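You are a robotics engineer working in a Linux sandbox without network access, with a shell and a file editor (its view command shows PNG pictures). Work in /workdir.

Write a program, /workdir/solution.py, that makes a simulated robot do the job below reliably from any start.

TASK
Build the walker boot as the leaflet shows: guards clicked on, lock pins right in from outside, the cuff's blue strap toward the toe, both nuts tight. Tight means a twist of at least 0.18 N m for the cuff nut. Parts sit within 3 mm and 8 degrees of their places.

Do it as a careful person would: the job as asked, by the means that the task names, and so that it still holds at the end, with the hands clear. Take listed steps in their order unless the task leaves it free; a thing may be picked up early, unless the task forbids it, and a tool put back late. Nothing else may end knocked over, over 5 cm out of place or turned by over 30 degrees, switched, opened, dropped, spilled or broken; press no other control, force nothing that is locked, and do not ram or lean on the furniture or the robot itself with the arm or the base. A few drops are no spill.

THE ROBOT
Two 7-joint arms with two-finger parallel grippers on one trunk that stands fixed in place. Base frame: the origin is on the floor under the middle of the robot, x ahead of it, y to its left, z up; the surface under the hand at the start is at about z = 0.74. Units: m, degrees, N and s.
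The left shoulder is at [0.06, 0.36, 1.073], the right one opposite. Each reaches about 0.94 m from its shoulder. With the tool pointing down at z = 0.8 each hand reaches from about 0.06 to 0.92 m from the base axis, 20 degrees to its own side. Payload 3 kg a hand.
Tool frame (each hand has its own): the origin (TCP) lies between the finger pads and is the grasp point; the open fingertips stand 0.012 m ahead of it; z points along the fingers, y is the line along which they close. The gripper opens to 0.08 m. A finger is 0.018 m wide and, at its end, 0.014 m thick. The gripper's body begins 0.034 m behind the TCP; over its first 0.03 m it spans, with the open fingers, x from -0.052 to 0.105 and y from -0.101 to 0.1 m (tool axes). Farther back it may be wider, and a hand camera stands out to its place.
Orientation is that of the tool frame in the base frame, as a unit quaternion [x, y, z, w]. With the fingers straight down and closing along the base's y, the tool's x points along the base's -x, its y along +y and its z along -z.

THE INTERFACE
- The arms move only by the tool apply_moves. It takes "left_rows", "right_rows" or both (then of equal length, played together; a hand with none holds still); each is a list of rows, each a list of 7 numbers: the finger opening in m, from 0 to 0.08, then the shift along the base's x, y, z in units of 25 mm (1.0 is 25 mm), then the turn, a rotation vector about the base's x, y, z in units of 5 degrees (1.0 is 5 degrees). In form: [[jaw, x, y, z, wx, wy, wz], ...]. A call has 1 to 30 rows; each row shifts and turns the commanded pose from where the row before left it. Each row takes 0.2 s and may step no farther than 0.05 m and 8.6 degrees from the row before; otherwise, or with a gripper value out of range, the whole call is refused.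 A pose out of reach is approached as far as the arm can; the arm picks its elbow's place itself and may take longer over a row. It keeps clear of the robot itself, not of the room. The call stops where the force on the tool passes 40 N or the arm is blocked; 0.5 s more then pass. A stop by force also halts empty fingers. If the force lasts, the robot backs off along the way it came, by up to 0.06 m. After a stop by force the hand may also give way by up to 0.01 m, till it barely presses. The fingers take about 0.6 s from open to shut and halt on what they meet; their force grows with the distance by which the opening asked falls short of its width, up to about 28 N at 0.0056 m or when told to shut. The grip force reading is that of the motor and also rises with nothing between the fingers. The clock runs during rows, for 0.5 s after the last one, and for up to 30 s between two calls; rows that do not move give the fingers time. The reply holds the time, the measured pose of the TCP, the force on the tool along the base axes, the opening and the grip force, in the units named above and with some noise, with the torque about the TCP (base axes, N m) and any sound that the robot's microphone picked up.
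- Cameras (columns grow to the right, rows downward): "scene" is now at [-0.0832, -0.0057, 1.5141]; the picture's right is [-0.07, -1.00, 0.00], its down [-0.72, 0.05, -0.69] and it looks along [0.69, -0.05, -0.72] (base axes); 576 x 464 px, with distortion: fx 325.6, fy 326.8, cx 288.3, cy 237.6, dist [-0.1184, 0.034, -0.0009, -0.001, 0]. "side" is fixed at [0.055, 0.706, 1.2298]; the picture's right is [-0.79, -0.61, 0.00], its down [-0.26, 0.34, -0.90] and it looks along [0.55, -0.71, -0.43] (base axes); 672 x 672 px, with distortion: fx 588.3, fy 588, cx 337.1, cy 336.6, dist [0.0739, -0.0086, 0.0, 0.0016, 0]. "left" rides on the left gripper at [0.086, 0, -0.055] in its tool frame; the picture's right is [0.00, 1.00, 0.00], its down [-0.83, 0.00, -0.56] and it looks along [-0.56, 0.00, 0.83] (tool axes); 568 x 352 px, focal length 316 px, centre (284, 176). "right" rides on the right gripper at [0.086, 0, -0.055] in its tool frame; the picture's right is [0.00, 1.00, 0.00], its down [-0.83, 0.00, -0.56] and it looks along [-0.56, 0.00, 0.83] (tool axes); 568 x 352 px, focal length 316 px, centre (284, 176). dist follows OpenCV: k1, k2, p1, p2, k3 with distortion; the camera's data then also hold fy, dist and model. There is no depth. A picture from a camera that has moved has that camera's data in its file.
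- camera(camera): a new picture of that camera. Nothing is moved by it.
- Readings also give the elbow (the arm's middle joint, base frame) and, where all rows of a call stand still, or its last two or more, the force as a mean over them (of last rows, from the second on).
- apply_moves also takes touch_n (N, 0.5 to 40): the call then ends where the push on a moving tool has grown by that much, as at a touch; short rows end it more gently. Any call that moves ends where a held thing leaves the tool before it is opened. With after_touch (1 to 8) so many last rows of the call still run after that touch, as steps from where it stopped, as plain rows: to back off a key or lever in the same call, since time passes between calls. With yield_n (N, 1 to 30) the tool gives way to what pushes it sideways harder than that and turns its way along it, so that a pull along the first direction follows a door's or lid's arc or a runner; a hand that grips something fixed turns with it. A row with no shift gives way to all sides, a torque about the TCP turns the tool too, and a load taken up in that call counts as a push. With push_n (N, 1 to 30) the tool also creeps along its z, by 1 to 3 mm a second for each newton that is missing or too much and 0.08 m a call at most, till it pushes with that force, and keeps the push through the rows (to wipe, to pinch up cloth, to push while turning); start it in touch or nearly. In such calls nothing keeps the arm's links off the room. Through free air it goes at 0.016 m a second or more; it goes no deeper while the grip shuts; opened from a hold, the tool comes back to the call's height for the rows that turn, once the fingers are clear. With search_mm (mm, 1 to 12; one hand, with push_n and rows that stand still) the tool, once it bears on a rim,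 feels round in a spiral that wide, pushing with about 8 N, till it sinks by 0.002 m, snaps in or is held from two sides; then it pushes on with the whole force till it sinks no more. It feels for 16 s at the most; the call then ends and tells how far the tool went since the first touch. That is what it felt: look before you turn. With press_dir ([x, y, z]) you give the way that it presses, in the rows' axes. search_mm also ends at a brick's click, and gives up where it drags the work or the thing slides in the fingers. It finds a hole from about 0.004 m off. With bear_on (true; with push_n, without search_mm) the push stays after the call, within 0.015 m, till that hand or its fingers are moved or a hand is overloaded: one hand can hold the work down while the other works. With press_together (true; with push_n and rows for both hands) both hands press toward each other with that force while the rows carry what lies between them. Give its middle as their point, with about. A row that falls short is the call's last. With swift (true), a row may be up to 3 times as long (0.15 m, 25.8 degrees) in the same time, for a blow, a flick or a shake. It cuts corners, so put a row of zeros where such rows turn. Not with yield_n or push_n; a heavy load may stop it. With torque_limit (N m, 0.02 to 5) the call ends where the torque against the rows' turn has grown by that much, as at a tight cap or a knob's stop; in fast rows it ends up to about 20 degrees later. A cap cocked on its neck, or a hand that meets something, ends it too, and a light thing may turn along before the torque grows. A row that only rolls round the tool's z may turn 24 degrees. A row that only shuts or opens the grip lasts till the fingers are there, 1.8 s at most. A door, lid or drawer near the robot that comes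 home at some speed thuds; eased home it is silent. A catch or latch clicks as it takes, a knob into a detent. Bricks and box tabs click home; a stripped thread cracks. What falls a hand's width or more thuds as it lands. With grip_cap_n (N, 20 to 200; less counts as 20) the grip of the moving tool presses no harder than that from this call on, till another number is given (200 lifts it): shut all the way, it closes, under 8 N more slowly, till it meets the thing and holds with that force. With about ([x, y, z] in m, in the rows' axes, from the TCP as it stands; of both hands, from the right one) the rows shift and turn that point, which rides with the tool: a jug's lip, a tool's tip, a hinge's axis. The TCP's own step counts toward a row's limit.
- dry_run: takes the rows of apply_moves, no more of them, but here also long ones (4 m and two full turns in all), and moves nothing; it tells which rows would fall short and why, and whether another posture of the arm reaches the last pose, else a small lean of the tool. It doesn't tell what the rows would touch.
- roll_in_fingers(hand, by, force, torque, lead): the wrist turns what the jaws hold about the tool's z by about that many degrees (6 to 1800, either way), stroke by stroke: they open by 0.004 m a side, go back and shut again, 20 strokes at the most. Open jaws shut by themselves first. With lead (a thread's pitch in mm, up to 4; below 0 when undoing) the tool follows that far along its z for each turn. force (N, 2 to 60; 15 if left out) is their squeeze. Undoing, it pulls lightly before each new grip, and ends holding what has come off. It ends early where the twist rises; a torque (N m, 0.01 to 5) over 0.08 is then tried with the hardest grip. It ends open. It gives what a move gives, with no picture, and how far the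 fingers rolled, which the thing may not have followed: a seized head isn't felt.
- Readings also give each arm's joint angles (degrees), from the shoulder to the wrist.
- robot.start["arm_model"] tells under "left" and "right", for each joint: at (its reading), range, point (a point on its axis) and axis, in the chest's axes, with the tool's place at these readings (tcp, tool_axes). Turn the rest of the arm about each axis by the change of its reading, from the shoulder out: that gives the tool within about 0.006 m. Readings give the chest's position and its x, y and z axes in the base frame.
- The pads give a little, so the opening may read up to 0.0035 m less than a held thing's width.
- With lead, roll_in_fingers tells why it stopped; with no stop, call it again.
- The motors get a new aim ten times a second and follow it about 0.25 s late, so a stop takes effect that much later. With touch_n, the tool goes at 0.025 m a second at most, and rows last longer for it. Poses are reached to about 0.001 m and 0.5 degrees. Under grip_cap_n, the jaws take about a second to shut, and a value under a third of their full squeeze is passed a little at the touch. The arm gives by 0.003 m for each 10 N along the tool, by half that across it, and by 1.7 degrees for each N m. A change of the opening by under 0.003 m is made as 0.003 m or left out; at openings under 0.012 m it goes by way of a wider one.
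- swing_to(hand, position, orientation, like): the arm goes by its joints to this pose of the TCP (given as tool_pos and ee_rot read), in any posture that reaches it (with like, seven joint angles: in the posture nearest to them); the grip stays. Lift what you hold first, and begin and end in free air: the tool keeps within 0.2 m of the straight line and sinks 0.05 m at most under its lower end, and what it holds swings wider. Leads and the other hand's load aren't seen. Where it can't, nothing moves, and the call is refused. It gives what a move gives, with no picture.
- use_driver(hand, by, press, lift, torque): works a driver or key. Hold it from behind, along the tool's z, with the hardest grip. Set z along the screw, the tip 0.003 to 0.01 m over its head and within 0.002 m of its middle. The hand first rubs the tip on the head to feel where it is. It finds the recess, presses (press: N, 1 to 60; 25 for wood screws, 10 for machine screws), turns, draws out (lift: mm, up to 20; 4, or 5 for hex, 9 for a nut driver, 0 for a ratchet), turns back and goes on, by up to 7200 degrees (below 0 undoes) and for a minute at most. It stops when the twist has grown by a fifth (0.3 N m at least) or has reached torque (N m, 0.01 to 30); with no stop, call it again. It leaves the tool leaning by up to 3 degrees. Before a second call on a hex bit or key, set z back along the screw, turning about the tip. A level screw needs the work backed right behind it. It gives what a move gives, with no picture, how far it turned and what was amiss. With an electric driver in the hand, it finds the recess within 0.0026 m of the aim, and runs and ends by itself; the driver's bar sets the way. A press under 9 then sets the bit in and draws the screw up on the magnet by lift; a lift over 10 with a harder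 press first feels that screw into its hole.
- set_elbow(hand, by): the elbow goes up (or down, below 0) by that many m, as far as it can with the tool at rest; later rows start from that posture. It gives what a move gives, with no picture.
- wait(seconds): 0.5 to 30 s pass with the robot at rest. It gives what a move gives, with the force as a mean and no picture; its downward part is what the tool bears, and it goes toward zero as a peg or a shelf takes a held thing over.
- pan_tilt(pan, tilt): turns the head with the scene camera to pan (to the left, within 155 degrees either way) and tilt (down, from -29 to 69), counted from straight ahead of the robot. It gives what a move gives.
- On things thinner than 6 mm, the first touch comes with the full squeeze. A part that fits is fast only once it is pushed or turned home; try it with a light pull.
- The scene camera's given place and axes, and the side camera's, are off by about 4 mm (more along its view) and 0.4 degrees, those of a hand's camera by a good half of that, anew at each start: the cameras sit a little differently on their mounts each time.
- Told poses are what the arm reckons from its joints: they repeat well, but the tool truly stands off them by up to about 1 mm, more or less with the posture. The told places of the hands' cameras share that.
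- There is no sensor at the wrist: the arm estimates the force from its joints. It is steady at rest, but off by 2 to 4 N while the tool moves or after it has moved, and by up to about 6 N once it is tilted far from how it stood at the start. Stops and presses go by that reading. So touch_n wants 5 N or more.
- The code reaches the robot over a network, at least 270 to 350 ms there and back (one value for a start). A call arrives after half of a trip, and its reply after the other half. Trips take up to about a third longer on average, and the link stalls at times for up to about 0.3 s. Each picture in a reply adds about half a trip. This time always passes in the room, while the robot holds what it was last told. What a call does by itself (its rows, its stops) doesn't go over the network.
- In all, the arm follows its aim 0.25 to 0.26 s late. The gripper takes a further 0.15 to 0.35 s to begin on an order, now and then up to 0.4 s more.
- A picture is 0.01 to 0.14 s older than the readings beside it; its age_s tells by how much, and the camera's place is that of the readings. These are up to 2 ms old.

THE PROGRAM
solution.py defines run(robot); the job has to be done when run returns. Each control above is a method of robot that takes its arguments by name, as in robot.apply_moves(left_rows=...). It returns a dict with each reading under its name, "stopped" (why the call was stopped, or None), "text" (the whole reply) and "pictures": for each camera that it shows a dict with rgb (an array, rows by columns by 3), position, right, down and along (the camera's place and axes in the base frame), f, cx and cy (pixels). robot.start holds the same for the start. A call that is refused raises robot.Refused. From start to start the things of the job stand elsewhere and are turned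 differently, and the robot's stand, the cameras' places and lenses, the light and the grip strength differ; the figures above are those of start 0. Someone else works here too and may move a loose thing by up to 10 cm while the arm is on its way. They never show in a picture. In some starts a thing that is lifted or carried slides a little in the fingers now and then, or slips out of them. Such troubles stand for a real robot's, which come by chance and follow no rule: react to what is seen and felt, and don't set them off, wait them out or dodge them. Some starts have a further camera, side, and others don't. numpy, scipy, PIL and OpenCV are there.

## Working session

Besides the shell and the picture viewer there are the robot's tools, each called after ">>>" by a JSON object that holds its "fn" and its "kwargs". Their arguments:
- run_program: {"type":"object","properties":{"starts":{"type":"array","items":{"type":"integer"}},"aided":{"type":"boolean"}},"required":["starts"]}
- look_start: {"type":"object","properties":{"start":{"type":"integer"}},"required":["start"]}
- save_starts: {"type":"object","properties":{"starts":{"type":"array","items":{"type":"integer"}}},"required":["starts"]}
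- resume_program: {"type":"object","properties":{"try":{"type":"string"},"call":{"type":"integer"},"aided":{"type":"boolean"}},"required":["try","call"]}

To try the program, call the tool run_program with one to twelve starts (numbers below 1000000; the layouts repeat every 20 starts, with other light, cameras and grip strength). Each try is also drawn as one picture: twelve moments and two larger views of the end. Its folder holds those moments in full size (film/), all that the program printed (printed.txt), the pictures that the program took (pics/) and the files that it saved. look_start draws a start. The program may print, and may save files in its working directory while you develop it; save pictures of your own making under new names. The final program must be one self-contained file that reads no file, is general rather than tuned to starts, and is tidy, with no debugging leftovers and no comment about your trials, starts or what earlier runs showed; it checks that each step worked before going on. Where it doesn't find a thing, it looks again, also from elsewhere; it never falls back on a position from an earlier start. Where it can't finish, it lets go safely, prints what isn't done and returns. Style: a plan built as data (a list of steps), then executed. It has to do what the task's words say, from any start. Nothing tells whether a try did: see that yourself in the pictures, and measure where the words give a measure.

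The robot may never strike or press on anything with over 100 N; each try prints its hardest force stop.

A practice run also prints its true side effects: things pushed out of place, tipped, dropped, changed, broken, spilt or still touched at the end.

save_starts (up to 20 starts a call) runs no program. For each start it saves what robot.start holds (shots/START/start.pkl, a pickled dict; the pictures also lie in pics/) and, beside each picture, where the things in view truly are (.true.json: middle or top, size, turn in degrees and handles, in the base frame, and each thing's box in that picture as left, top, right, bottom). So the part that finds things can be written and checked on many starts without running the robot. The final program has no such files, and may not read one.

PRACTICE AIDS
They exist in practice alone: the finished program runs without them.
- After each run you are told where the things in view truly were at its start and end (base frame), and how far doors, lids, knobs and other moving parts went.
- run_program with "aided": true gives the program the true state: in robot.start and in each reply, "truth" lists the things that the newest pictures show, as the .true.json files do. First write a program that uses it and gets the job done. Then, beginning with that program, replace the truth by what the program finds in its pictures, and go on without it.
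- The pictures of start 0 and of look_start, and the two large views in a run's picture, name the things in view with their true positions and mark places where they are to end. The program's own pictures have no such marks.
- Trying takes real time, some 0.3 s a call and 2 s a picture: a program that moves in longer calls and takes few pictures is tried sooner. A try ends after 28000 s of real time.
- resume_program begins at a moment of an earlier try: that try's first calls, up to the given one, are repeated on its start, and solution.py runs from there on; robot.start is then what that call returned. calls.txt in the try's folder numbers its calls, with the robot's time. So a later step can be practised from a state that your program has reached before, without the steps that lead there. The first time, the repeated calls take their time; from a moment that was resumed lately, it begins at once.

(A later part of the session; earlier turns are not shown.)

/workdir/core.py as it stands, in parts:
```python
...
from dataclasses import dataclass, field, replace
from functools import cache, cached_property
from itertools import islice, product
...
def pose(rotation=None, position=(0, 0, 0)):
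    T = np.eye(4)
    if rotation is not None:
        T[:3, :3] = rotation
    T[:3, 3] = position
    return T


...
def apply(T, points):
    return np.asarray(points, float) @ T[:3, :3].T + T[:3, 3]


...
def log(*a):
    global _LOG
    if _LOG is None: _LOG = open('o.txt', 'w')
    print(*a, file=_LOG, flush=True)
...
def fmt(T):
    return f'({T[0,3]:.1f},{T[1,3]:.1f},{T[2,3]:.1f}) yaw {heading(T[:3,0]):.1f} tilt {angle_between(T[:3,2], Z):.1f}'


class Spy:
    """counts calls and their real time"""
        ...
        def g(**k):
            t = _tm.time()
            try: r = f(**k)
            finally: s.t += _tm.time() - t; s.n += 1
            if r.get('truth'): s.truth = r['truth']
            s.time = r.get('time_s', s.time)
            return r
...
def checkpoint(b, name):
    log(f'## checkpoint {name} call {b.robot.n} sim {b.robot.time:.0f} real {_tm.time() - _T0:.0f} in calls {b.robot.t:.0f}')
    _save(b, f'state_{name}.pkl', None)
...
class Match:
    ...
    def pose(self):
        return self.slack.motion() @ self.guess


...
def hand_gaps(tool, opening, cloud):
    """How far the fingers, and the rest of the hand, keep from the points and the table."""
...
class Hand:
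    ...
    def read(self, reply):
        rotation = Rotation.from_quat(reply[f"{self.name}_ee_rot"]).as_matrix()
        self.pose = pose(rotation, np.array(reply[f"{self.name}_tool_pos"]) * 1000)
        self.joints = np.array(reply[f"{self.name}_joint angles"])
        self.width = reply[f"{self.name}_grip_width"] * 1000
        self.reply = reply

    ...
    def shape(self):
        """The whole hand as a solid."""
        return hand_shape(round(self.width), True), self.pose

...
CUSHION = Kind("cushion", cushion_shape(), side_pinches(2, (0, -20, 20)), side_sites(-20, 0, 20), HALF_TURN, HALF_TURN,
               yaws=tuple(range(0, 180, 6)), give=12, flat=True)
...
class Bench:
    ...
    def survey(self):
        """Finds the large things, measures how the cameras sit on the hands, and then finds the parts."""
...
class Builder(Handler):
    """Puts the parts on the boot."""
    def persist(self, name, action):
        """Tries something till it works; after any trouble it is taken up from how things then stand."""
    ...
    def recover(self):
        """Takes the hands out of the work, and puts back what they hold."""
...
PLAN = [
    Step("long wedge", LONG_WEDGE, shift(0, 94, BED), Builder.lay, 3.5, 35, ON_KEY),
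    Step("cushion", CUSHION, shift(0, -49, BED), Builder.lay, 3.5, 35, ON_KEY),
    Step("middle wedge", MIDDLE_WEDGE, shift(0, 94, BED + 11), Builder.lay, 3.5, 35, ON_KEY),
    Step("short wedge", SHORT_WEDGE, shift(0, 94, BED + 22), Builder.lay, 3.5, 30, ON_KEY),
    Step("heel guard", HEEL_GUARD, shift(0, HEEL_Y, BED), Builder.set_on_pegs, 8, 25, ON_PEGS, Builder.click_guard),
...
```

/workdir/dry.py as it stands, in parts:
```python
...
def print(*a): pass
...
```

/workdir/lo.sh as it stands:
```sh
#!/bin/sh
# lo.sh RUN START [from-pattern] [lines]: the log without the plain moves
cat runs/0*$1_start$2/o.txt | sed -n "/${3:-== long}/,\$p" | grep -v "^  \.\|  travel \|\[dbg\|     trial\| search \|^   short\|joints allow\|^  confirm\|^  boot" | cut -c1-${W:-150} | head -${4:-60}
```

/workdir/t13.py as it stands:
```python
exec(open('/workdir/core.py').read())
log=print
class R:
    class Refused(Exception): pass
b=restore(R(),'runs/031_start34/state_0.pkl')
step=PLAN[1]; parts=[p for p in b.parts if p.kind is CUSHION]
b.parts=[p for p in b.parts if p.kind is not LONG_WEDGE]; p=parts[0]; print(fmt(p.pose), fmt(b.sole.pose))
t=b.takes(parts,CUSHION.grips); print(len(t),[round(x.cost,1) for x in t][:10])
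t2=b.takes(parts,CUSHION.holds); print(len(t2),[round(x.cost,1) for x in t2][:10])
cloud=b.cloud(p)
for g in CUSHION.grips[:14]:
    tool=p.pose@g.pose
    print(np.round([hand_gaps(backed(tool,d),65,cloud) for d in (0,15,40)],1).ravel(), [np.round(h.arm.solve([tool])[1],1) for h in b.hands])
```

View /workdir/runs/031_start34/dbg/001.jpg

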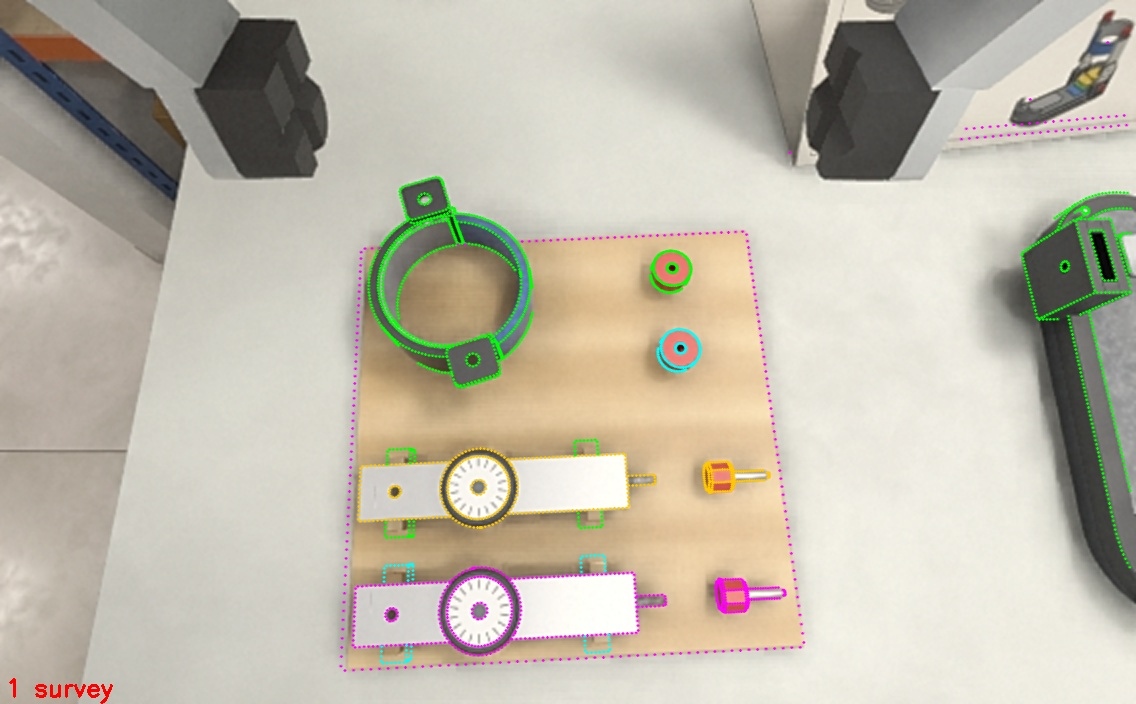

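View /workdir/runs/031_start34/dbg/002.jpg

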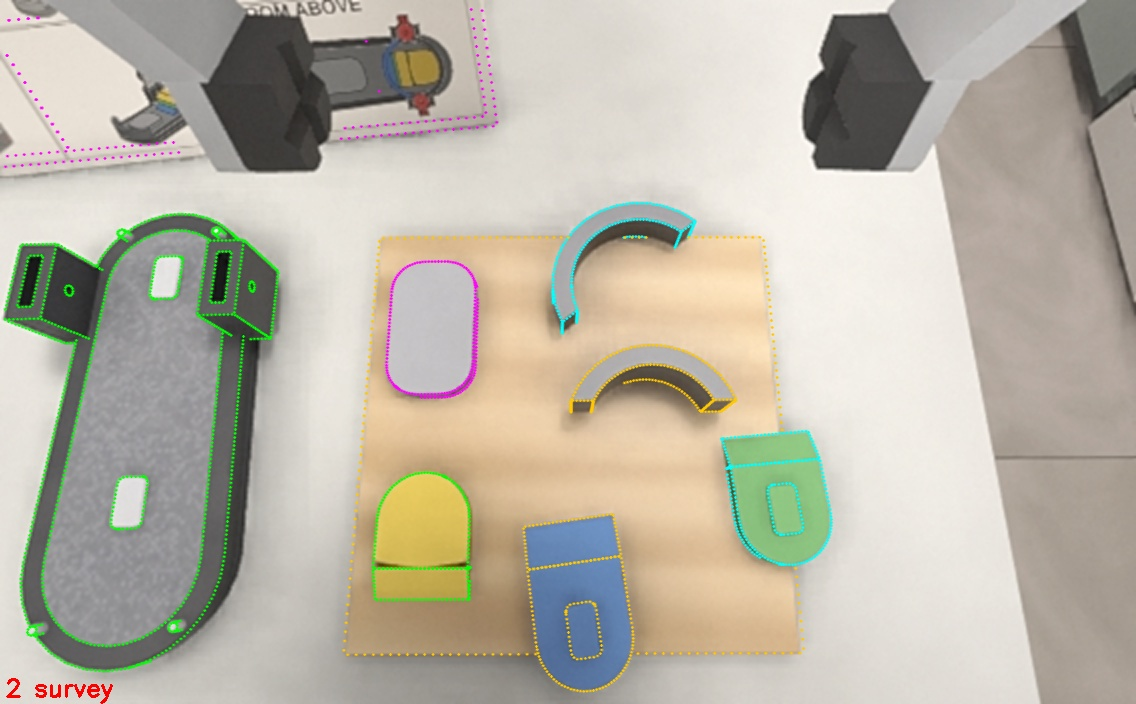

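```bash
cd /workdir && export OMP_NUM_THREADS=1 OPENBLAS_NUM_THREADS=1 && cat >> t13.py <<'E'
for q in b.parts+b.boards:
    if q is p: continue
    c=apply(q.pose,q.kind.shape.cloud)
    r=[hand_gaps(p.pose@g.pose,65,c)[1] for g in CUSHION.grips]
    print(q.kind.name, fmt(q.pose), np.round(min(r),1), np.round(max(r),1))
print(np.round([hand_gaps(p.pose@g.pose,65,cloud)[1] for g in CUSHION.grips]))
E
python3 t13.py | tail -18; cat src/c_models.py
```

```text
[ 1.5  0.   9.9  4.7 24.7 27.6] [array([1.]), array([4.6])]
[ 1.3  1.4 10.5  1.7 24.4 21. ] [array([inf]), array([0.2])]
sole (465.8,-83.1,739.6) yaw -88.8 tilt 0.0 -2.6 16.6
leaflet (674.1,-81.0,740.0) yaw -84.5 tilt 0.0 -2.6 50.0
middle wedge (412.2,-473.3,748.1) yaw 94.9 tilt 1.2 -2.6 50.0
short wedge (402.6,-255.2,747.4) yaw -89.9 tilt 0.8 -2.6 50.0
heel guard (456.1,-393.4,747.6) yaw -89.9 tilt 0.7 -2.6 43.2
toe guard (553.9,-390.7,747.0) yaw 128.6 tilt 1.1 -2.6 36.1
cuff (533.9,366.0,748.6) yaw 18.5 tilt 0.0 -2.6 50.0
upright (337.9,413.4,765.1) yaw -77.3 tilt 90.5 -2.6 50.0
upright (405.5,416.8,765.5) yaw -142.3 tilt 90.8 -2.6 50.0
nut (496.5,221.9,749.1) yaw -1.5 tilt 3.1 -2.6 50.0
nut (550.7,224.6,749.0) yaw -2.0 tilt 1.2 -2.6 50.0
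lock pin (349.4,189.7,758.6) yaw -87.6 tilt 2.0 -2.6 50.0
lock pin (416.7,193.0,758.7) yaw -87.6 tilt 0.6 -2.6 50.0
board (447.0,295.7,740.0) yaw 2.8 tilt 0.0 -2.6 50.0
board (464.6,-345.8,740.0) yaw 0.0 tilt 0.0 -2.6 47.3
[ 1.  1.  1.  1.  1.  1.  1.  0.  0.  1. -3. -1.  0.  1.  1.  1.  1.  1.  1.  1.  1.  1.  1.  1. -3. -1.  1.  2.  1.  1.  1.  1.  1.  1.  1.  1.  1.  1. -2. -1.  0.  1.]
# ---------------------------------------------------------------- the parts' shapes

TABLE = 740.0  # height of the table's top
BOARD = 8.0  # thickness of the two boards
BED = 28.0  # height of the sole's top
HEEL_Y, TOE_Y = 90.0, -82.0  # centres of the sole's two round ends
TOWER_X, TOWER_Y, TOWER_TOP, TOWER_WIDTH = 56.0, 78.0, 66.0, 21.4
PEGS = ((31, 124.2), (38.7, -117.3))  # one of each pair, at the heel and at the toe
PIN_Z, PIN_HEAD = 50.0, 14.8
BAR_LENGTH, STUD_TIP = 160.0, 178.0
SIDES = (-1, 1)


def sole_shape():
    def outline(heel, toe):
        a = np.degrees(np.arcsin((toe - heel) / (HEEL_Y - TOE_Y)))
        return np.vstack([arc(0, HEEL_Y, heel, a, 180 - a, 16), arc(0, TOE_Y, toe, 180 - a, 360 + a, 16)])

    prisms = [Prism(outline(51.8, 58.0), 6, 27.1, "dark", rims="high"), mark(outline(39.0, 45.1), 28.3)]
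    prisms += [Prism(rectangle(0, y, 18, 30, 4, 3), 27.1, 30.6, "grey", rims="high") for y in (94, -49)]
    for s in SIDES:
        x = s * TOWER_X
        prisms += [Prism(rectangle(x, TOWER_Y, TOWER_WIDTH, 47.5), 18.6, TOWER_TOP, "dark"),
                   mark(rectangle(x, TOWER_Y, 8.6, 32.5), TOWER_TOP)]
        prisms += [mark(circle(TOWER_Y, PIN_Z, 3.2, 12), x + f * TOWER_WIDTH / 2, f, ALONG_X) for f in SIDES]
        prisms += [Prism(circle(s * px, py, 2.5, 10), 27.1, 35.5, "grey", rims="high") for px, py in PEGS]
    return Shape(prisms)


def wedge_shape(colour, ramp, lip, keyed):
    body = np.vstack([arc(0, 4.1, 28.05, 0, 180, 16), [[-28.05, ramp], [28.05, ramp]]])
    slope = np.array([[lip, 0], [ramp, 0], [ramp, 10.3], [lip, 1.1]])
    prisms = [Prism(body, 0, 10.3, colour), Prism(slope, -28.05, 28.05, colour, ALONG_X)]
    if keyed:
        prisms.append(Prism(rectangle(0, 0, 17.6, 29.4, 4, 3), 10.3, 13.2, colour, rims="high"))
    return Shape(prisms)


def cushion_shape(width=56.2):
    return Shape([Prism(rectangle(0, 0, 56.2, 92, 20.4, 6) * [width / 56.2, 1], 0, 10, "grey")])


def guard_shape(outer, cut, height, toward):
    inner = outer - 12.1
    a, b = np.degrees(np.arcsin([cut / outer, cut / inner]))
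    band = np.vstack([arc(0, 0, outer, a, 180 - a, 14), arc(0, 0, inner, 180 - b, b, 14)])
    x, y = PEGS[toward < 0]
    holes = [mark(circle(s * x, y - (HEEL_Y if toward > 0 else TOE_Y), 2.8, 12), 0, -1) for s in SIDES]
    return Shape([Prism(toward * band, 0, height, "grey"), *holes])


def upright_shape():
    prisms = [Prism(rectangle(0, 0, 7.8, 31.8), 1.2, BAR_LENGTH, "grey"),
              Prism(circle(0, 0, 2.95, 10), BAR_LENGTH, STUD_TIP - 1.2, "grey", rims="high"),
              Prism(circle(0, 72, 22.9, 32), -6, 6, "grey", ALONG_X)]
    for f in SIDES:
        prisms += [mark(circle(0, 72, 18.1, 32), 8 * f, f, ALONG_X), mark(circle(0, 72, 4.4, 12), 8 * f, f, ALONG_X),
                   mark(circle(0, 22, 3.5, 12), 3.9 * f, f, ALONG_X)]
    return Shape(prisms)


def pin_shape():
    return Shape([Prism(arc(0, 0, 9.5, 22.5, 337.5, 7), 1.5 - PIN_HEAD, -1.5, "red", ALONG_X),
                  Prism(arc(0, 0, 7.9, 22.5, 337.5, 7), -PIN_HEAD, 0, "red", ALONG_X),
                  Prism(circle(0, 0, 2.9, 10), 0, 20.7, "grey", ALONG_X, "none"),
                  Prism(circle(0, 0, 1.5, 10), 20.7, 23.1, "grey", ALONG_X, "high")], 1.5)


def nut_shape():
    return Shape([Prism(circle(0, 0, 12.5), 7, 18.8, "red"), mark(circle(0, 0, 3.4, 12), 18.8),
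                  Prism(circle(0, 0, 6.7, 12), 0, 7, "grey", rims="low"), mark(circle(0, 0, 3.2, 12), 0, -1)], 1.5)


def cuff_shape():
    def ring(outer, inner, start, end):
        return np.vstack([arc(0, 0, outer, start, end, 22), arc(0, 0, inner, end, start, 22)])

    prisms = [Prism(ring(49.9, 44, -18.8, 198.8), 0, 39.8, "dark"), Prism(ring(49.9, 44, 198.8, 341.2), 0, 31.7, "blue"),
              Prism(ring(44, 42, -14, 194), 2.2, 37.7, "grey")]
    for s in SIDES:
        hole = circle(s * TOWER_X, 0, 4, 12)
        prisms += [Prism(rectangle(s * 56.5, 0, 24.8, 27.8, 3.8, 3), 40, 44.8, "dark"),
                   mark(hole, 44.8), mark(hole, 40, -1)]
    return Shape(prisms)


def board_shape():
    return Shape([Prism(rectangle(0, 0, 268, 270), 0, BOARD, "wood", rims="high")], 5)


def leaflet_shape():
    lean = shift(z=2.6) @ turn(X, 62)
    panels = [(x, y, 101.5) for x in (-152.3, -50.8, 50.8, 152.3) for y in (140, 228)]
    panels += [(-152.3, 52, 101.5), (-27, 52, 149), (125.2, 52, 155.5)]
    drawings = [(-150, 222, 60, 24), (-24, 45, 36, 36), (100, 50, 60, 34), (52, 205, 50, 24), (150, 205, 50, 24)]
    return Shape([Prism(rectangle(0, 148.5, 420, 297), -3, 0, "paper", lean, "high")]
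                 + [mark(rectangle(x, y, width, 88), 0, 1, lean) for x, y, width in panels]
                 + [Prism(rectangle(*box), 0, 0.6, "ink", lean, "none") for box in drawings], 6)
```

```bash
cd /workdir && cat > src/l_run.py <<'E'


def run(robot):
    robot = Spy(robot)  #DBG
    builder, todo = Builder(robot), list(PLAN)
    try:
        builder.persist("survey", lambda attempt: builder.survey())
        while todo:
            checkpoint(builder, PLAN.index(todo[0])); log('==', todo[0].name)  #DBG
            builder.persist(todo[0].name, partial(builder.do, todo[0]))
            todo.pop(0)
        print("The boot is built.")
    except Hopeless as reason:
        print(f"Giving up: {reason}. Not done: {', '.join(step.name for step in todo)}.")
        log('!! HOPELESS', reason)  #DBG
    except Exception: import traceback; log('!! CRASH', traceback.format_exc()); print('CRASH')  #DBG
    checkpoint(builder, 'end')  #DBG
    with suppress(Trouble, robot.Refused):
        builder.recover()
E
sed -i 's/^from functools import cache, cached_property$/from functools import cache, cached_property, partial/' src/a_base.py
cat > mkfinal.sh <<'E'
#!/bin/sh
# final build: no dev lines
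cd /workdir
cat src/[a-z]_*.py | grep -v '#DBG' > solution.py
python3 -c "import ast;ast.parse(open('solution.py').read())"
E
cat > mkdev.sh <<'E'
#!/bin/sh
cd /workdir; sh mkcore.sh; cp core.py solution.py; python3 -c "import ast;ast.parse(open('solution.py').read())"
E
sh mkfinal.sh && wc solution.py && (python3 -m pyflakes solution.py || true) && cp solution.py final_a.py && sh mkdev.sh && cat tro.py lo.sh
```

```text
  2034  12977 102784 solution.py
"""tro.py RUN: per start, the steps with slides and troubles"""
import sys,glob,re
for d in sorted(sum((glob.glob(f'runs/0*{r}_start*') for r in sys.argv[1:]),[])):
    out=[];step='survey';last=''
    try: L=open(d+'/o.txt').read().split('\n')
    except: continue
    for l in L:
        if l.startswith('== '): step=''.join(w[:3] if i==0 else w[0] for i,w in enumerate(l[3:].split()))
        m=re.search(r'measure held \[.*?\] \[.*?\] \[(.*?)\]',l)
        if m:
            v=[float(x) for x in m[1].split()]
            if max(map(abs,v))>2.2: out.append(f'{step}:slid({v[2]:.0f},{v[4]:.0f})')
        if l.startswith('!! '):
            t=l[3:].replace('TROUBLE ','').replace('the ','')
            t='DROP' if 'slipped' in t or 'left tool' in t else t[-26:]
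            out.append(f'{step}:{t}')
        if 'relay to' in l: out.append(f'{step}:relay')
        if l.startswith('## checkpoint'): last=l[14:].split(' real')[0]
    print(d[5:],'|',last,'|','; '.join(out))
#!/bin/sh
# lo.sh RUN START [from-pattern] [lines]: the log without the plain moves
cat runs/0*$1_start$2/o.txt | sed -n "/${3:-== long}/,\$p" | grep -v "^  \.\|  travel \|\[dbg\|     trial\| search \|^   short\|joints allow\|^  confirm\|^  boot" | cut -c1-${W:-150} | head -${4:-60}
python3.13: No module named pyflakes
```

>>> {"fn": "run_program", "kwargs": {"starts": [45,46,47,48,49,50,51,52,53,54]}}

```text
start 45: the program ran to its end; ended at 1677 s after 629 calls; force stops 0; side effects: none; picture: runs/038_start45/film.png
truly, at the start (base frame, m): boot sole middle [0.539, -0.05, 0.773], turned -90.0 degrees; long heel wedge middle [0.49, -0.338, 0.755], turned -90.0 degrees; middle heel wedge middle [0.445, -0.467, 0.755], turned 152.0 degrees; short heel wedge middle [0.499, -0.248, 0.753], turned -90.0 degrees; forefoot cushion middle [0.631, -0.245, 0.753], turned -90.0 degrees; calf cuff middle [0.673, 0.398, 0.77], turned 84.0 degrees; boot upright middle [0.471, 0.362, 0.764], turned -37.0 degrees; lock pin middle [0.461, 0.222, 0.757], turned -94.0 degrees; boot upright middle [0.538, 0.358, 0.764], turned -37.0 degrees; lock pin middle [0.529, 0.218, 0.757], turned -94.0 degrees; toe guard middle [0.665, -0.373, 0.761], turned -89.0 degrees; heel guard middle [0.594, -0.386, 0.768], turned -90.0 degrees; cuff nut middle [0.612, 0.241, 0.757], turned 176.0 degrees; cuff nut middle [0.667, 0.238, 0.757], turned 176.0 degrees; boot left board middle [0.572, 0.319, 0.75], turned -94.0 degrees; boot right board middle [0.567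, -0.338, 0.744], turned -90.0 degrees
truly, at the end (base frame, m): boot sole middle [0.541, -0.051, 0.773], turned -90.0 degrees; long heel wedge middle [0.619, -0.05, 0.775], turned -90.0 degrees; middle heel wedge middle [0.626, -0.05, 0.786], turned -89.0 degrees; short heel wedge middle [0.629, -0.05, 0.795], turned -90.0 degrees; forefoot cushion middle [0.49, -0.051, 0.773], turned -90.0 degrees; calf cuff middle [0.618, -0.051, 0.91], turned -89.0 degrees; boot upright middle [0.618, -0.107, 0.857], turned -91.0 degrees; lock pin middle [0.618, -0.114, 0.79], turned 90.0 degrees; boot upright middle [0.618, 0.005, 0.857], turned -91.0 degrees; lock pin middle [0.618, 0.013, 0.79], turned -90.0 degrees; toe guard middle [0.423, -0.051, 0.781], turned -90.0 degrees; heel guard middle [0.665, -0.051, 0.788], turned -90.0 degrees; cuff nut middle [0.618, -0.106, 0.942], turned 117.0 degrees; cuff nut middle [0.618, 0.005, 0.942], turned 115.0 degrees; boot right board middle [0.567, -0.338, 0.744], turned -90.0 degrees; boot left board middle [0.572, 0.319, 0.75], turned -94.0 degrees
heel guard: the heel guard slipped out of the fingers
The boot is built.

start 46: the program ran to its end; ended at 1495 s after 567 calls; force stops 0; side effects: none; picture: runs/038_start46/film.png
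truly, at the start (base frame, m): boot sole middle [0.483, -0.093, 0.773], turned -80.0 degrees; long heel wedge middle [0.446, -0.404, 0.755], turned -85.0 degrees; middle heel wedge middle [0.473, -0.542, 0.754], turned -4.0 degrees; short heel wedge middle [0.448, -0.313, 0.753], turned -85.0 degrees; forefoot cushion middle [0.579, -0.299, 0.753], turned -85.0 degrees; calf cuff middle [0.604, 0.33, 0.77], turned -158.0 degrees; boot upright middle [0.387, 0.253, 0.764], turned -31.0 degrees; lock pin middle [0.396, 0.113, 0.757], turned -86.0 degrees; boot upright middle [0.455, 0.257, 0.764], turned -31.0 degrees; lock pin middle [0.464, 0.118, 0.757], turned -86.0 degrees; toe guard middle [0.63, -0.435, 0.761], turned -85.0 degrees; heel guard middle [0.553, -0.442, 0.768], turned -85.0 degrees; cuff nut middle [0.543, 0.152, 0.757], turned -176.0 degrees; cuff nut middle [0.598, 0.155, 0.757], turned -176.0 degrees; boot left board middle [0.493, 0.224, 0.75], turned -86.0 degrees; boot leaflet middle [0.85, -0.126, 0.873], turned -104.0 degrees
truly, at the end (base frame, m): boot sole middle [0.486, -0.094, 0.773], turned -80.0 degrees; long heel wedge middle [0.562, -0.08, 0.775], turned -80.0 degrees; middle heel wedge middle [0.569, -0.079, 0.786], turned -80.0 degrees; short heel wedge middle [0.572, -0.078, 0.795], turned -79.0 degrees; forefoot cushion middle [0.436, -0.103, 0.773], turned -80.0 degrees; calf cuff middle [0.561, -0.081, 0.91], turned -79.0 degrees; boot upright middle [0.572, -0.135, 0.857], turned -80.0 degrees; lock pin middle [0.573, -0.143, 0.79], turned 100.0 degrees; boot upright middle [0.551, -0.026, 0.857], turned -81.0 degrees; lock pin middle [0.55, -0.018, 0.79], turned -80.0 degrees; toe guard middle [0.37, -0.115, 0.781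], turned -80.0 degrees; heel guard middle [0.608, -0.072, 0.788], turned -80.0 degrees; cuff nut middle [0.572, -0.135, 0.942], turned 134.0 degrees; cuff nut middle [0.551, -0.026, 0.942], turned 138.0 degrees; boot right board middle [0.523, -0.397, 0.744], turned -85.0 degrees
left lock pin: the lock pin is not where it was
The boot is built.

start 47: the program ran to its end; ended at 1658 s after 633 calls; force stops 0; side effects: none; picture: runs/038_start47/film.png
truly, at the start (base frame, m): boot sole middle [0.538, -0.169, 0.773], turned -110.0 degrees; long heel wedge middle [0.431, -0.448, 0.755], turned -88.0 degrees; middle heel wedge middle [0.403, -0.538, 0.755], turned -73.0 degrees; short heel wedge middle [0.438, -0.358, 0.753], turned -88.0 degrees; forefoot cushion middle [0.57, -0.351, 0.753], turned -88.0 degrees; calf cuff middle [0.67, 0.252, 0.768], turned -64.0 degrees; boot upright middle [0.403, 0.214, 0.764], turned -25.0 degrees; lock pin middle [0.404, 0.074, 0.757], turned -89.0 degrees; boot upright middle [0.471, 0.215, 0.764], turned -25.0 degrees; lock pin middle [0.472, 0.075, 0.757], turned -89.0 degrees; toe guard middle [0.613, -0.49, 0.761], turned -88.0 degrees; heel guard middle [0.536, -0.493, 0.768], turned -88.0 degrees; cuff nut middle [0.553, 0.105, 0.757], turned -179.0 degrees; cuff nut middle [0.608, 0.105, 0.757], turned -179.0 degrees; boot right board middle [0.508, -0.446, 0.744], turned -88.0 degrees; boot left board middle [0.507, 0.179, 0.75], turned -89.0 degrees
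truly, at the end (base frame, m): boot sole middle [0.54, -0.168, 0.773], turned -109.0 degrees; long heel wedge middle [0.614, -0.193, 0.775], turned -108.0 degrees; middle heel wedge middle [0.621, -0.195, 0.786], turned -108.0 degrees; short heel wedge middle [0.623, -0.196, 0.795], turned -109.0 degrees; forefoot cushion middle [0.493, -0.153, 0.773], turned 71.0 degrees; calf cuff middle [0.614, -0.193, 0.91], turned -108.0 degrees; boot upright middle [0.596, -0.246, 0.857], turned -109.0 degrees; lock pin middle [0.633, -0.133, 0.79], turned -109.0 degrees; boot upright middle [0.631, -0.14, 0.857], turned -110.0 degrees; lock pin middle [0.593, -0.254, 0.79], turned 71.0 degrees; toe guard middle [0.428, -0.131, 0.781], turned -109.0 degrees; heel guard middle [0.658, -0.208, 0.788], turned -109.0 degrees; cuff nut middle [0.596, -0.246, 0.942], turned 132.0 degrees; cuff nut middle [0.631, -0.14, 0.942], turned 129.0 degrees; boot right board middle [0.508, -0.446, 0.744], turned -88.0 degrees
left lock pin: the lock pin does not sit right
cuff: the cuff slipped out of the fingers
The boot is built.

start 48: the program ran to its end; ended at 1729 s after 638 calls; force stops 0; side effects: none; picture: runs/038_start48/film.png
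truly, at the start (base frame, m): boot sole middle [0.496, -0.113, 0.773], turned -117.0 degrees; long heel wedge middle [0.425, -0.4, 0.755], turned 73.0 degrees; middle heel wedge middle [0.658, -0.527, 0.754], turned -97.0 degrees; short heel wedge middle [0.447, -0.313, 0.753], turned -89.0 degrees; forefoot cushion middle [0.579, -0.308, 0.753], turned -89.0 degrees; calf cuff middle [0.665, 0.292, 0.768], turned -29.0 degrees; boot upright middle [0.406, 0.265, 0.764], turned -30.0 degrees; lock pin middle [0.402, 0.125, 0.757], turned -92.0 degrees; boot upright middle [0.474, 0.263, 0.764], turned -30.0 degrees; lock pin middle [0.47, 0.123, 0.757], turned -92.0 degrees; toe guard middle [0.632, -0.416, 0.761], turned -51.0 degrees; heel guard middle [0.543, -0.449, 0.768], turned -89.0 degrees; cuff nut middle [0.552, 0.15, 0.757], turned 178.0 degrees; cuff nut middle [0.607, 0.148, 0.757], turned 178.0 degrees; boot leaflet middle [0.806, -0.05, 0.873], turned -98.0 degrees; boot left board middle [0.509, 0.226, 0.75], turned -92.0 degrees
truly, at the end (base frame, m): boot sole middle [0.499, -0.112, 0.773], turned -115.0 degrees; long heel wedge middle [0.569, -0.144, 0.775], turned -115.0 degrees; middle heel wedge middle [0.576, -0.147, 0.786], turned -116.0 degrees; short heel wedge middle [0.578, -0.148, 0.795], turned -116.0 degrees; forefoot cushion middle [0.454, -0.09, 0.773], turned 64.0 degrees; calf cuff middle [0.569, -0.144, 0.91], turned -115.0 degrees; boot upright middle [0.546, -0.195, 0.857], turned -115.0 degrees; lock pin middle [0.596, -0.087, 0.79], turned -115.0 degrees; boot upright middle [0.592, -0.094, 0.857], turned -116.0 degrees; lock pin middle [0.542, -0.202, 0.79], turned 65.0 degrees; toe guard middle [0.392, -0.061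, 0.781], turned -115.0 degrees; heel guard middle [0.611, -0.164, 0.788], turned -115.0 degrees; cuff nut middle [0.546, -0.195, 0.942], turned 126.0 degrees; cuff nut middle [0.592, -0.094, 0.942], turned 122.0 degrees; boot right board middle [0.516, -0.401, 0.744], turned -89.0 degrees
left lock pin: the lock pin does not sit right
right lock pin: the lock pin slipped out of the fingers
The boot is built.

start 49: the program ran to its end; ended at 1587 s after 615 calls; force stops 0; side effects: none; picture: runs/038_start49/film.png
truly, at the start (base frame, m): boot sole middle [0.556, -0.182, 0.773], turned -96.0 degrees; long heel wedge middle [0.508, -0.483, 0.755], turned -96.0 degrees; middle heel wedge middle [0.492, -0.595, 0.755], turned 149.0 degrees; short heel wedge middle [0.528, -0.395, 0.753], turned -96.0 degrees; forefoot cushion middle [0.659, -0.407, 0.753], turned -96.0 degrees; calf cuff middle [0.671, 0.201, 0.77], turned 163.0 degrees; boot upright middle [0.459, 0.209, 0.764], turned -43.0 degrees; lock pin middle [0.433, 0.071, 0.757], turned -101.0 degrees; boot upright middle [0.526, 0.196, 0.764], turned -43.0 degrees; lock pin middle [0.5, 0.059, 0.757], turned -101.0 degrees; toe guard middle [0.682, -0.55, 0.761], turned -96.0 degrees; heel guard middle [0.605, -0.542, 0.768], turned -96.0 degrees; cuff nut middle [0.585, 0.072, 0.757], turned 169.0 degrees; cuff nut middle [0.639, 0.062, 0.757], turned 169.0 degrees; boot left board middle [0.555, 0.154, 0.75], turned -101.0 degrees; boot right board middle [0.585, -0.491, 0.744], turned -96.0 degrees
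truly, at the end (base frame, m): boot sole middle [0.558, -0.182, 0.773], turned -95.0 degrees; long heel wedge middle [0.635, -0.189, 0.775], turned -96.0 degrees; middle heel wedge middle [0.642, -0.19, 0.786], turned -96.0 degrees; short heel wedge middle [0.644, -0.19, 0.795], turned -95.0 degrees; forefoot cushion middle [0.508, -0.177, 0.773], turned -95.0 degrees; calf cuff middle [0.634, -0.189, 0.91], turned -94.0 degrees; boot upright middle [0.629, -0.245, 0.857], turned -96.0 degrees; lock pin middle [0.64, -0.126, 0.79], turned -95.0 degrees; boot upright middle [0.639, -0.133, 0.857], turned -97.0 degrees; lock pin middle [0.628, -0.253, 0.79], turned 85.0 degrees; toe guard middle [0.44, -0.171, 0.781], turned -95.0 degrees; heel guard middle [0.681, -0.194, 0.788], turned -95.0 degrees; cuff nut middle [0.639, -0.133, 0.942], turned 103.0 degrees; cuff nut middle [0.629, -0.245, 0.942], turned 105.0 degrees; boot right board middle [0.585, -0.491, 0.744], turned -96.0 degrees
right lock pin: the lock pin is not where it was
The boot is built.

start 50: the program ran to its end; ended at 1582 s after 607 calls; force stops 0; side effects: none; picture: runs/038_start50/film.png
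truly, at the start (base frame, m): boot sole middle [0.52, 0.037, 0.773], turned -90.0 degrees; long heel wedge middle [0.485, -0.309, 0.755], turned -84.0 degrees; middle heel wedge middle [0.44, -0.44, 0.754], turned 167.0 degrees; short heel wedge middle [0.485, -0.218, 0.753], turned -84.0 degrees; forefoot cushion middle [0.616, -0.202, 0.753], turned -84.0 degrees; calf cuff middle [0.667, 0.421, 0.77], turned 176.0 degrees; boot upright middle [0.438, 0.398, 0.764], turned -28.0 degrees; lock pin middle [0.445, 0.258, 0.757], turned -87.0 degrees; boot upright middle [0.506, 0.401, 0.764], turned -28.0 degrees; lock pin middle [0.513, 0.262, 0.757], turned -87.0 degrees; toe guard middle [0.669, -0.337, 0.761], turned -84.0 degrees; heel guard middle [0.593, -0.345, 0.768], turned -84.0 degrees; cuff nut middle [0.592, 0.294, 0.757], turned -177.0 degrees; cuff nut middle [0.647, 0.297, 0.757], turned -177.0 degrees; boot left board middle [0.544, 0.367, 0.75], turned -87.0 degrees; boot right board middle [0.562, -0.3, 0.744], turned -84.0 degrees
truly, at the end (base frame, m): boot sole middle [0.523, 0.036, 0.773], turned -89.0 degrees; long heel wedge middle [0.6, 0.038, 0.775], turned -90.0 degrees; middle heel wedge middle [0.608, 0.038, 0.786], turned -90.0 degrees; short heel wedge middle [0.61, 0.038, 0.795], turned -89.0 degrees; forefoot cushion middle [0.473, 0.035, 0.773], turned 89.0 degrees; calf cuff middle [0.599, 0.037, 0.91], turned -88.0 degrees; boot upright middle [0.601, -0.018, 0.857], turned -90.0 degrees; lock pin middle [0.601, -0.027, 0.79], turned 91.0 degrees; boot upright middle [0.599, 0.093, 0.857], turned -91.0 degrees; lock pin middle [0.599, 0.101, 0.79], turned -89.0 degrees; toe guard middle [0.405, 0.035, 0.781], turned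 -89.0 degrees; heel guard middle [0.647, 0.038, 0.788], turned -89.0 degrees; cuff nut middle [0.601, -0.018, 0.942], turned 126.0 degrees; cuff nut middle [0.599, 0.093, 0.942], turned 155.0 degrees; boot left board middle [0.544, 0.367, 0.75], turned -87.0 degrees
long wedge: the long wedge slipped out of the fingers
middle wedge: the middle wedge is not where it was
The boot is built.

start 51: the program ran to its end; ended at 1931 s after 725 calls; force stops 0; side effects: none; picture: runs/038_start51/film.png
truly, at the start (base frame, m): boot sole middle [0.437, -0.116, 0.773], turned -107.0 degrees; long heel wedge middle [0.407, -0.395, 0.755], turned -89.0 degrees; middle heel wedge middle [0.427, -0.535, 0.754], turned 45.0 degrees; short heel wedge middle [0.415, -0.305, 0.753], turned -89.0 degrees; forefoot cushion middle [0.547, -0.301, 0.753], turned -89.0 degrees; calf cuff middle [0.61, 0.278, 0.771], turned -109.0 degrees; boot upright middle [0.364, 0.278, 0.764], turned -47.0 degrees; lock pin middle [0.334, 0.141, 0.757], turned -102.0 degrees; boot upright middle [0.43, 0.264, 0.764], turned -47.0 degrees; lock pin middle [0.401, 0.127, 0.757], turned -102.0 degrees; toe guard middle [0.585, -0.404, 0.761], turned 74.0 degrees; heel guard middle [0.51, -0.442, 0.768], turned -89.0 degrees; cuff nut middle [0.486, 0.138, 0.757], turned 168.0 degrees; cuff nut middle [0.54, 0.126, 0.757], turned 168.0 degrees; boot leaflet middle [0.759, -0.132, 0.873], turned -96.0 degrees; boot left board middle [0.458, 0.221, 0.75], turned -102.0 degrees
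truly, at the end (base frame, m): boot sole middle [0.439, -0.115, 0.773], turned -107.0 degrees; long heel wedge middle [0.514, -0.137, 0.775], turned -107.0 degrees; middle heel wedge middle [0.521, -0.139, 0.786], turned -107.0 degrees; short heel wedge middle [0.523, -0.14, 0.795], turned -106.0 degrees; forefoot cushion middle [0.391, -0.101, 0.773], turned -107.0 degrees; calf cuff middle [0.513, -0.138, 0.91], turned -105.0 degrees; boot upright middle [0.497, -0.191, 0.857], turned -107.0 degrees; lock pin middle [0.494, -0.199, 0.79], turned 73.0 degrees; boot upright middle [0.529, -0.084, 0.857], turned -108.0 degrees; lock pin middle [0.531, -0.077, 0.79], turned -107.0 degrees; toe guard middle [0.326, -0.081, 0.781], turned -107.0 degrees; heel guard middle [0.558, -0.151, 0.788], turned -107.0 degrees; cuff nut middle [0.497, -0.191, 0.942], turned 110.0 degrees; cuff nut middle [0.529, -0.084, 0.942], turned 139.0 degrees; boot right board middle [0.484, -0.394, 0.744], turned -89.0 degrees
left upright: the upright does not enter its seat
left upright: the upright sticks on its way down
left upright: the upright does not enter its seat
The boot is built.

start 52: the program ran to its end; ended at 1712 s after 648 calls; force stops 0; side effects: none; picture: runs/038_start52/film.png
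truly, at the start (base frame, m): boot sole middle [0.538, -0.184, 0.773], turned -100.0 degrees; long heel wedge middle [0.436, -0.469, 0.755], turned 99.0 degrees; middle heel wedge middle [0.421, -0.628, 0.754], turned 179.0 degrees; short heel wedge middle [0.486, -0.391, 0.753], turned -89.0 degrees; forefoot cushion middle [0.654, -0.417, 0.753], turned 76.0 degrees; calf cuff middle [0.647, 0.185, 0.77], turned 19.0 degrees; boot upright middle [0.439, 0.157, 0.764], turned -45.0 degrees; lock pin middle [0.417, 0.019, 0.757], turned -99.0 degrees; boot upright middle [0.507, 0.146, 0.764], turned -45.0 degrees; lock pin middle [0.485, 0.008, 0.757], turned -99.0 degrees; toe guard middle [0.658, -0.527, 0.761], turned -89.0 degrees; heel guard middle [0.581, -0.528, 0.768], turned -89.0 degrees; cuff nut middle [0.569, 0.024, 0.757], turned 171.0 degrees; cuff nut middle [0.623, 0.015, 0.757], turned 171.0 degrees; boot right board middle [0.554, -0.48, 0.744], turned -89.0 degrees; boot left board middle [0.536, 0.105, 0.75], turned -99.0 degrees
truly, at the end (base frame, m): boot sole middle [0.58, -0.239, 0.773], turned -101.0 degrees; long heel wedge middle [0.656, -0.254, 0.775], turned -102.0 degrees; middle heel wedge middle [0.663, -0.256, 0.786], turned -101.0 degrees; short heel wedge middle [0.665, -0.257, 0.795], turned -101.0 degrees; forefoot cushion middle [0.531, -0.229, 0.773], turned 78.0 degrees; calf cuff middle [0.655, -0.254, 0.91], turned -101.0 degrees; boot upright middle [0.645, -0.309, 0.857], turned 77.0 degrees; lock pin middle [0.668, -0.191, 0.79], turned -102.0 degrees; boot upright middle [0.667, -0.199, 0.857], turned -103.0 degrees; lock pin middle [0.643, -0.316, 0.79], turned 79.0 degrees; toe guard middle [0.464, -0.215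, 0.781], turned -101.0 degrees; heel guard middle [0.702, -0.263, 0.788], turned -101.0 degrees; cuff nut middle [0.645, -0.309, 0.942], turned 110.0 degrees; cuff nut middle [0.667, -0.199, 0.942], turned 104.0 degrees; boot right board middle [0.554, -0.48, 0.744], turned -89.0 degrees
survey: the sole is not where it was
The boot is built.

start 53: the program ran to its end; ended at 1506 s after 567 calls; force stops 0; side effects: none; picture: runs/038_start53/film.png
truly, at the start (base frame, m): boot sole middle [0.624, 0.069, 0.773], turned -73.0 degrees; long heel wedge middle [0.538, -0.295, 0.755], turned -90.0 degrees; middle heel wedge middle [0.517, -0.391, 0.755], turned 130.0 degrees; short heel wedge middle [0.548, -0.205, 0.753], turned -90.0 degrees; forefoot cushion middle [0.68, -0.203, 0.753], turned -90.0 degrees; calf cuff middle [0.727, 0.444, 0.77], turned -108.0 degrees; boot upright middle [0.518, 0.426, 0.764], turned -51.0 degrees; lock pin middle [0.483, 0.291, 0.757], turned -104.0 degrees; boot upright middle [0.584, 0.409, 0.764], turned -51.0 degrees; lock pin middle [0.549, 0.274, 0.757], turned -104.0 degrees; toe guard middle [0.718, -0.343, 0.761], turned -90.0 degrees; heel guard middle [0.641, -0.343, 0.768], turned -90.0 degrees; cuff nut middle [0.635, 0.282, 0.757], turned 166.0 degrees; cuff nut middle [0.688, 0.268, 0.757], turned 166.0 degrees; boot left board middle [0.61, 0.366, 0.75], turned -104.0 degrees; boot right board middle [0.615, -0.295, 0.744], turned -90.0 degrees
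truly, at the end (base frame, m): boot sole middle [0.625, 0.068, 0.773], turned -73.0 degrees; long heel wedge middle [0.7, 0.09, 0.775], turned -73.0 degrees; middle heel wedge middle [0.707, 0.093, 0.786], turned -73.0 degrees; short heel wedge middle [0.709, 0.093, 0.795], turned -73.0 degrees; forefoot cushion middle [0.578, 0.053, 0.773], turned -74.0 degrees; calf cuff middle [0.699, 0.09, 0.91], turned -72.0 degrees; boot upright middle [0.716, 0.037, 0.857], turned -73.0 degrees; lock pin middle [0.718, 0.029, 0.79], turned 106.0 degrees; boot upright middle [0.683, 0.144, 0.857], turned -74.0 degrees; lock pin middle [0.681, 0.151, 0.79], turned -73.0 degrees; toe guard middle [0.512, 0.034, 0.781], turned -73.0 degrees; heel guard middle [0.744, 0.104, 0.788], turned -73.0 degrees; cuff nut middle [0.716, 0.037, 0.942], turned 143.0 degrees; cuff nut middle [0.683, 0.144, 0.942], turned 170.0 degrees; boot left board middle [0.61, 0.366, 0.75], turned -104.0 degrees
The boot is built.

start 54: the program ran to its end; ended at 1744 s after 647 calls; force stops 0; side effects: none; picture: runs/038_start54/film.png
truly, at the start (base frame, m): boot sole middle [0.467, -0.083, 0.773], turned -89.0 degrees; long heel wedge middle [0.36, -0.349, 0.755], turned 98.0 degrees; middle heel wedge middle [0.419, -0.472, 0.755], turned 95.0 degrees; short heel wedge middle [0.398, -0.255, 0.753], turned -90.0 degrees; forefoot cushion middle [0.53, -0.253, 0.753], turned -90.0 degrees; calf cuff middle [0.535, 0.367, 0.77], turned 18.0 degrees; boot upright middle [0.343, 0.326, 0.764], turned -28.0 degrees; lock pin middle [0.35, 0.186, 0.757], turned -87.0 degrees; boot upright middle [0.411, 0.329, 0.764], turned -28.0 degrees; lock pin middle [0.418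, 0.189, 0.757], turned -87.0 degrees; toe guard middle [0.581, -0.369, 0.761], turned 128.0 degrees; heel guard middle [0.491, -0.393, 0.768], turned -90.0 degrees; cuff nut middle [0.497, 0.222, 0.757], turned -177.0 degrees; cuff nut middle [0.552, 0.225, 0.757], turned -177.0 degrees; boot leaflet middle [0.764, -0.07, 0.873], turned -83.0 degrees; boot right board middle [0.465, -0.345, 0.744], turned -90.0 degrees
truly, at the end (base frame, m): boot sole middle [0.468, -0.083, 0.773], turned -89.0 degrees; long heel wedge middle [0.546, -0.081, 0.775], turned -88.0 degrees; middle heel wedge middle [0.419, -0.472, 0.755], turned 95.0 degrees; short heel wedge middle [0.398, -0.255, 0.753], turned -90.0 degrees; forefoot cushion middle [0.419, 0.034, 0.745], turned -87.0 degrees; calf cuff middle [0.535, 0.367, 0.77], turned 18.0 degrees; boot upright middle [0.343, 0.326, 0.764], turned -28.0 degrees; lock pin middle [0.35, 0.186, 0.757], turned -87.0 degrees; boot upright middle [0.411, 0.329, 0.764], turned -28.0 degrees; lock pin middle [0.418, 0.189, 0.757], turned -87.0 degrees; toe guard middle [0.581, -0.369, 0.761], turned 128.0 degrees; heel guard middle [0.491, -0.393, 0.768], turned -90.0 degrees; cuff nut middle [0.497, 0.222, 0.757], turned -177.0 degrees; cuff nut middle [0.552, 0.225, 0.757], turned -177.0 degrees; boot right board middle [0.465, -0.345, 0.744], turned -90.0 degrees; boot left board middle [0.448, 0.295, 0.75], turned -87.0 degrees
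cushion: the cushion does not enter its seat
cushion: the cushion does not enter its seat
cushion: the cushion does not enter its seat
cushion: the cushion does not enter its seat
cushion: the cushion does not enter its seat
cushion: the cushion does not enter its seat
cushion: the cushion does not enter its seat
cushion: the cushion does not enter its seat
cushion: the cushion does not enter its seat
cushion: the cushion does not enter its seat
cushion: the cushion does not enter its seat
cushion: the cushion does not enter its seat
Giving up: the cushion kept failing. Not done: cushion, middle wedge, short wedge, heel guard, toe guard, right upright, left upright, left lock pin, right lock pin, cuff, right nut, left nut.
```

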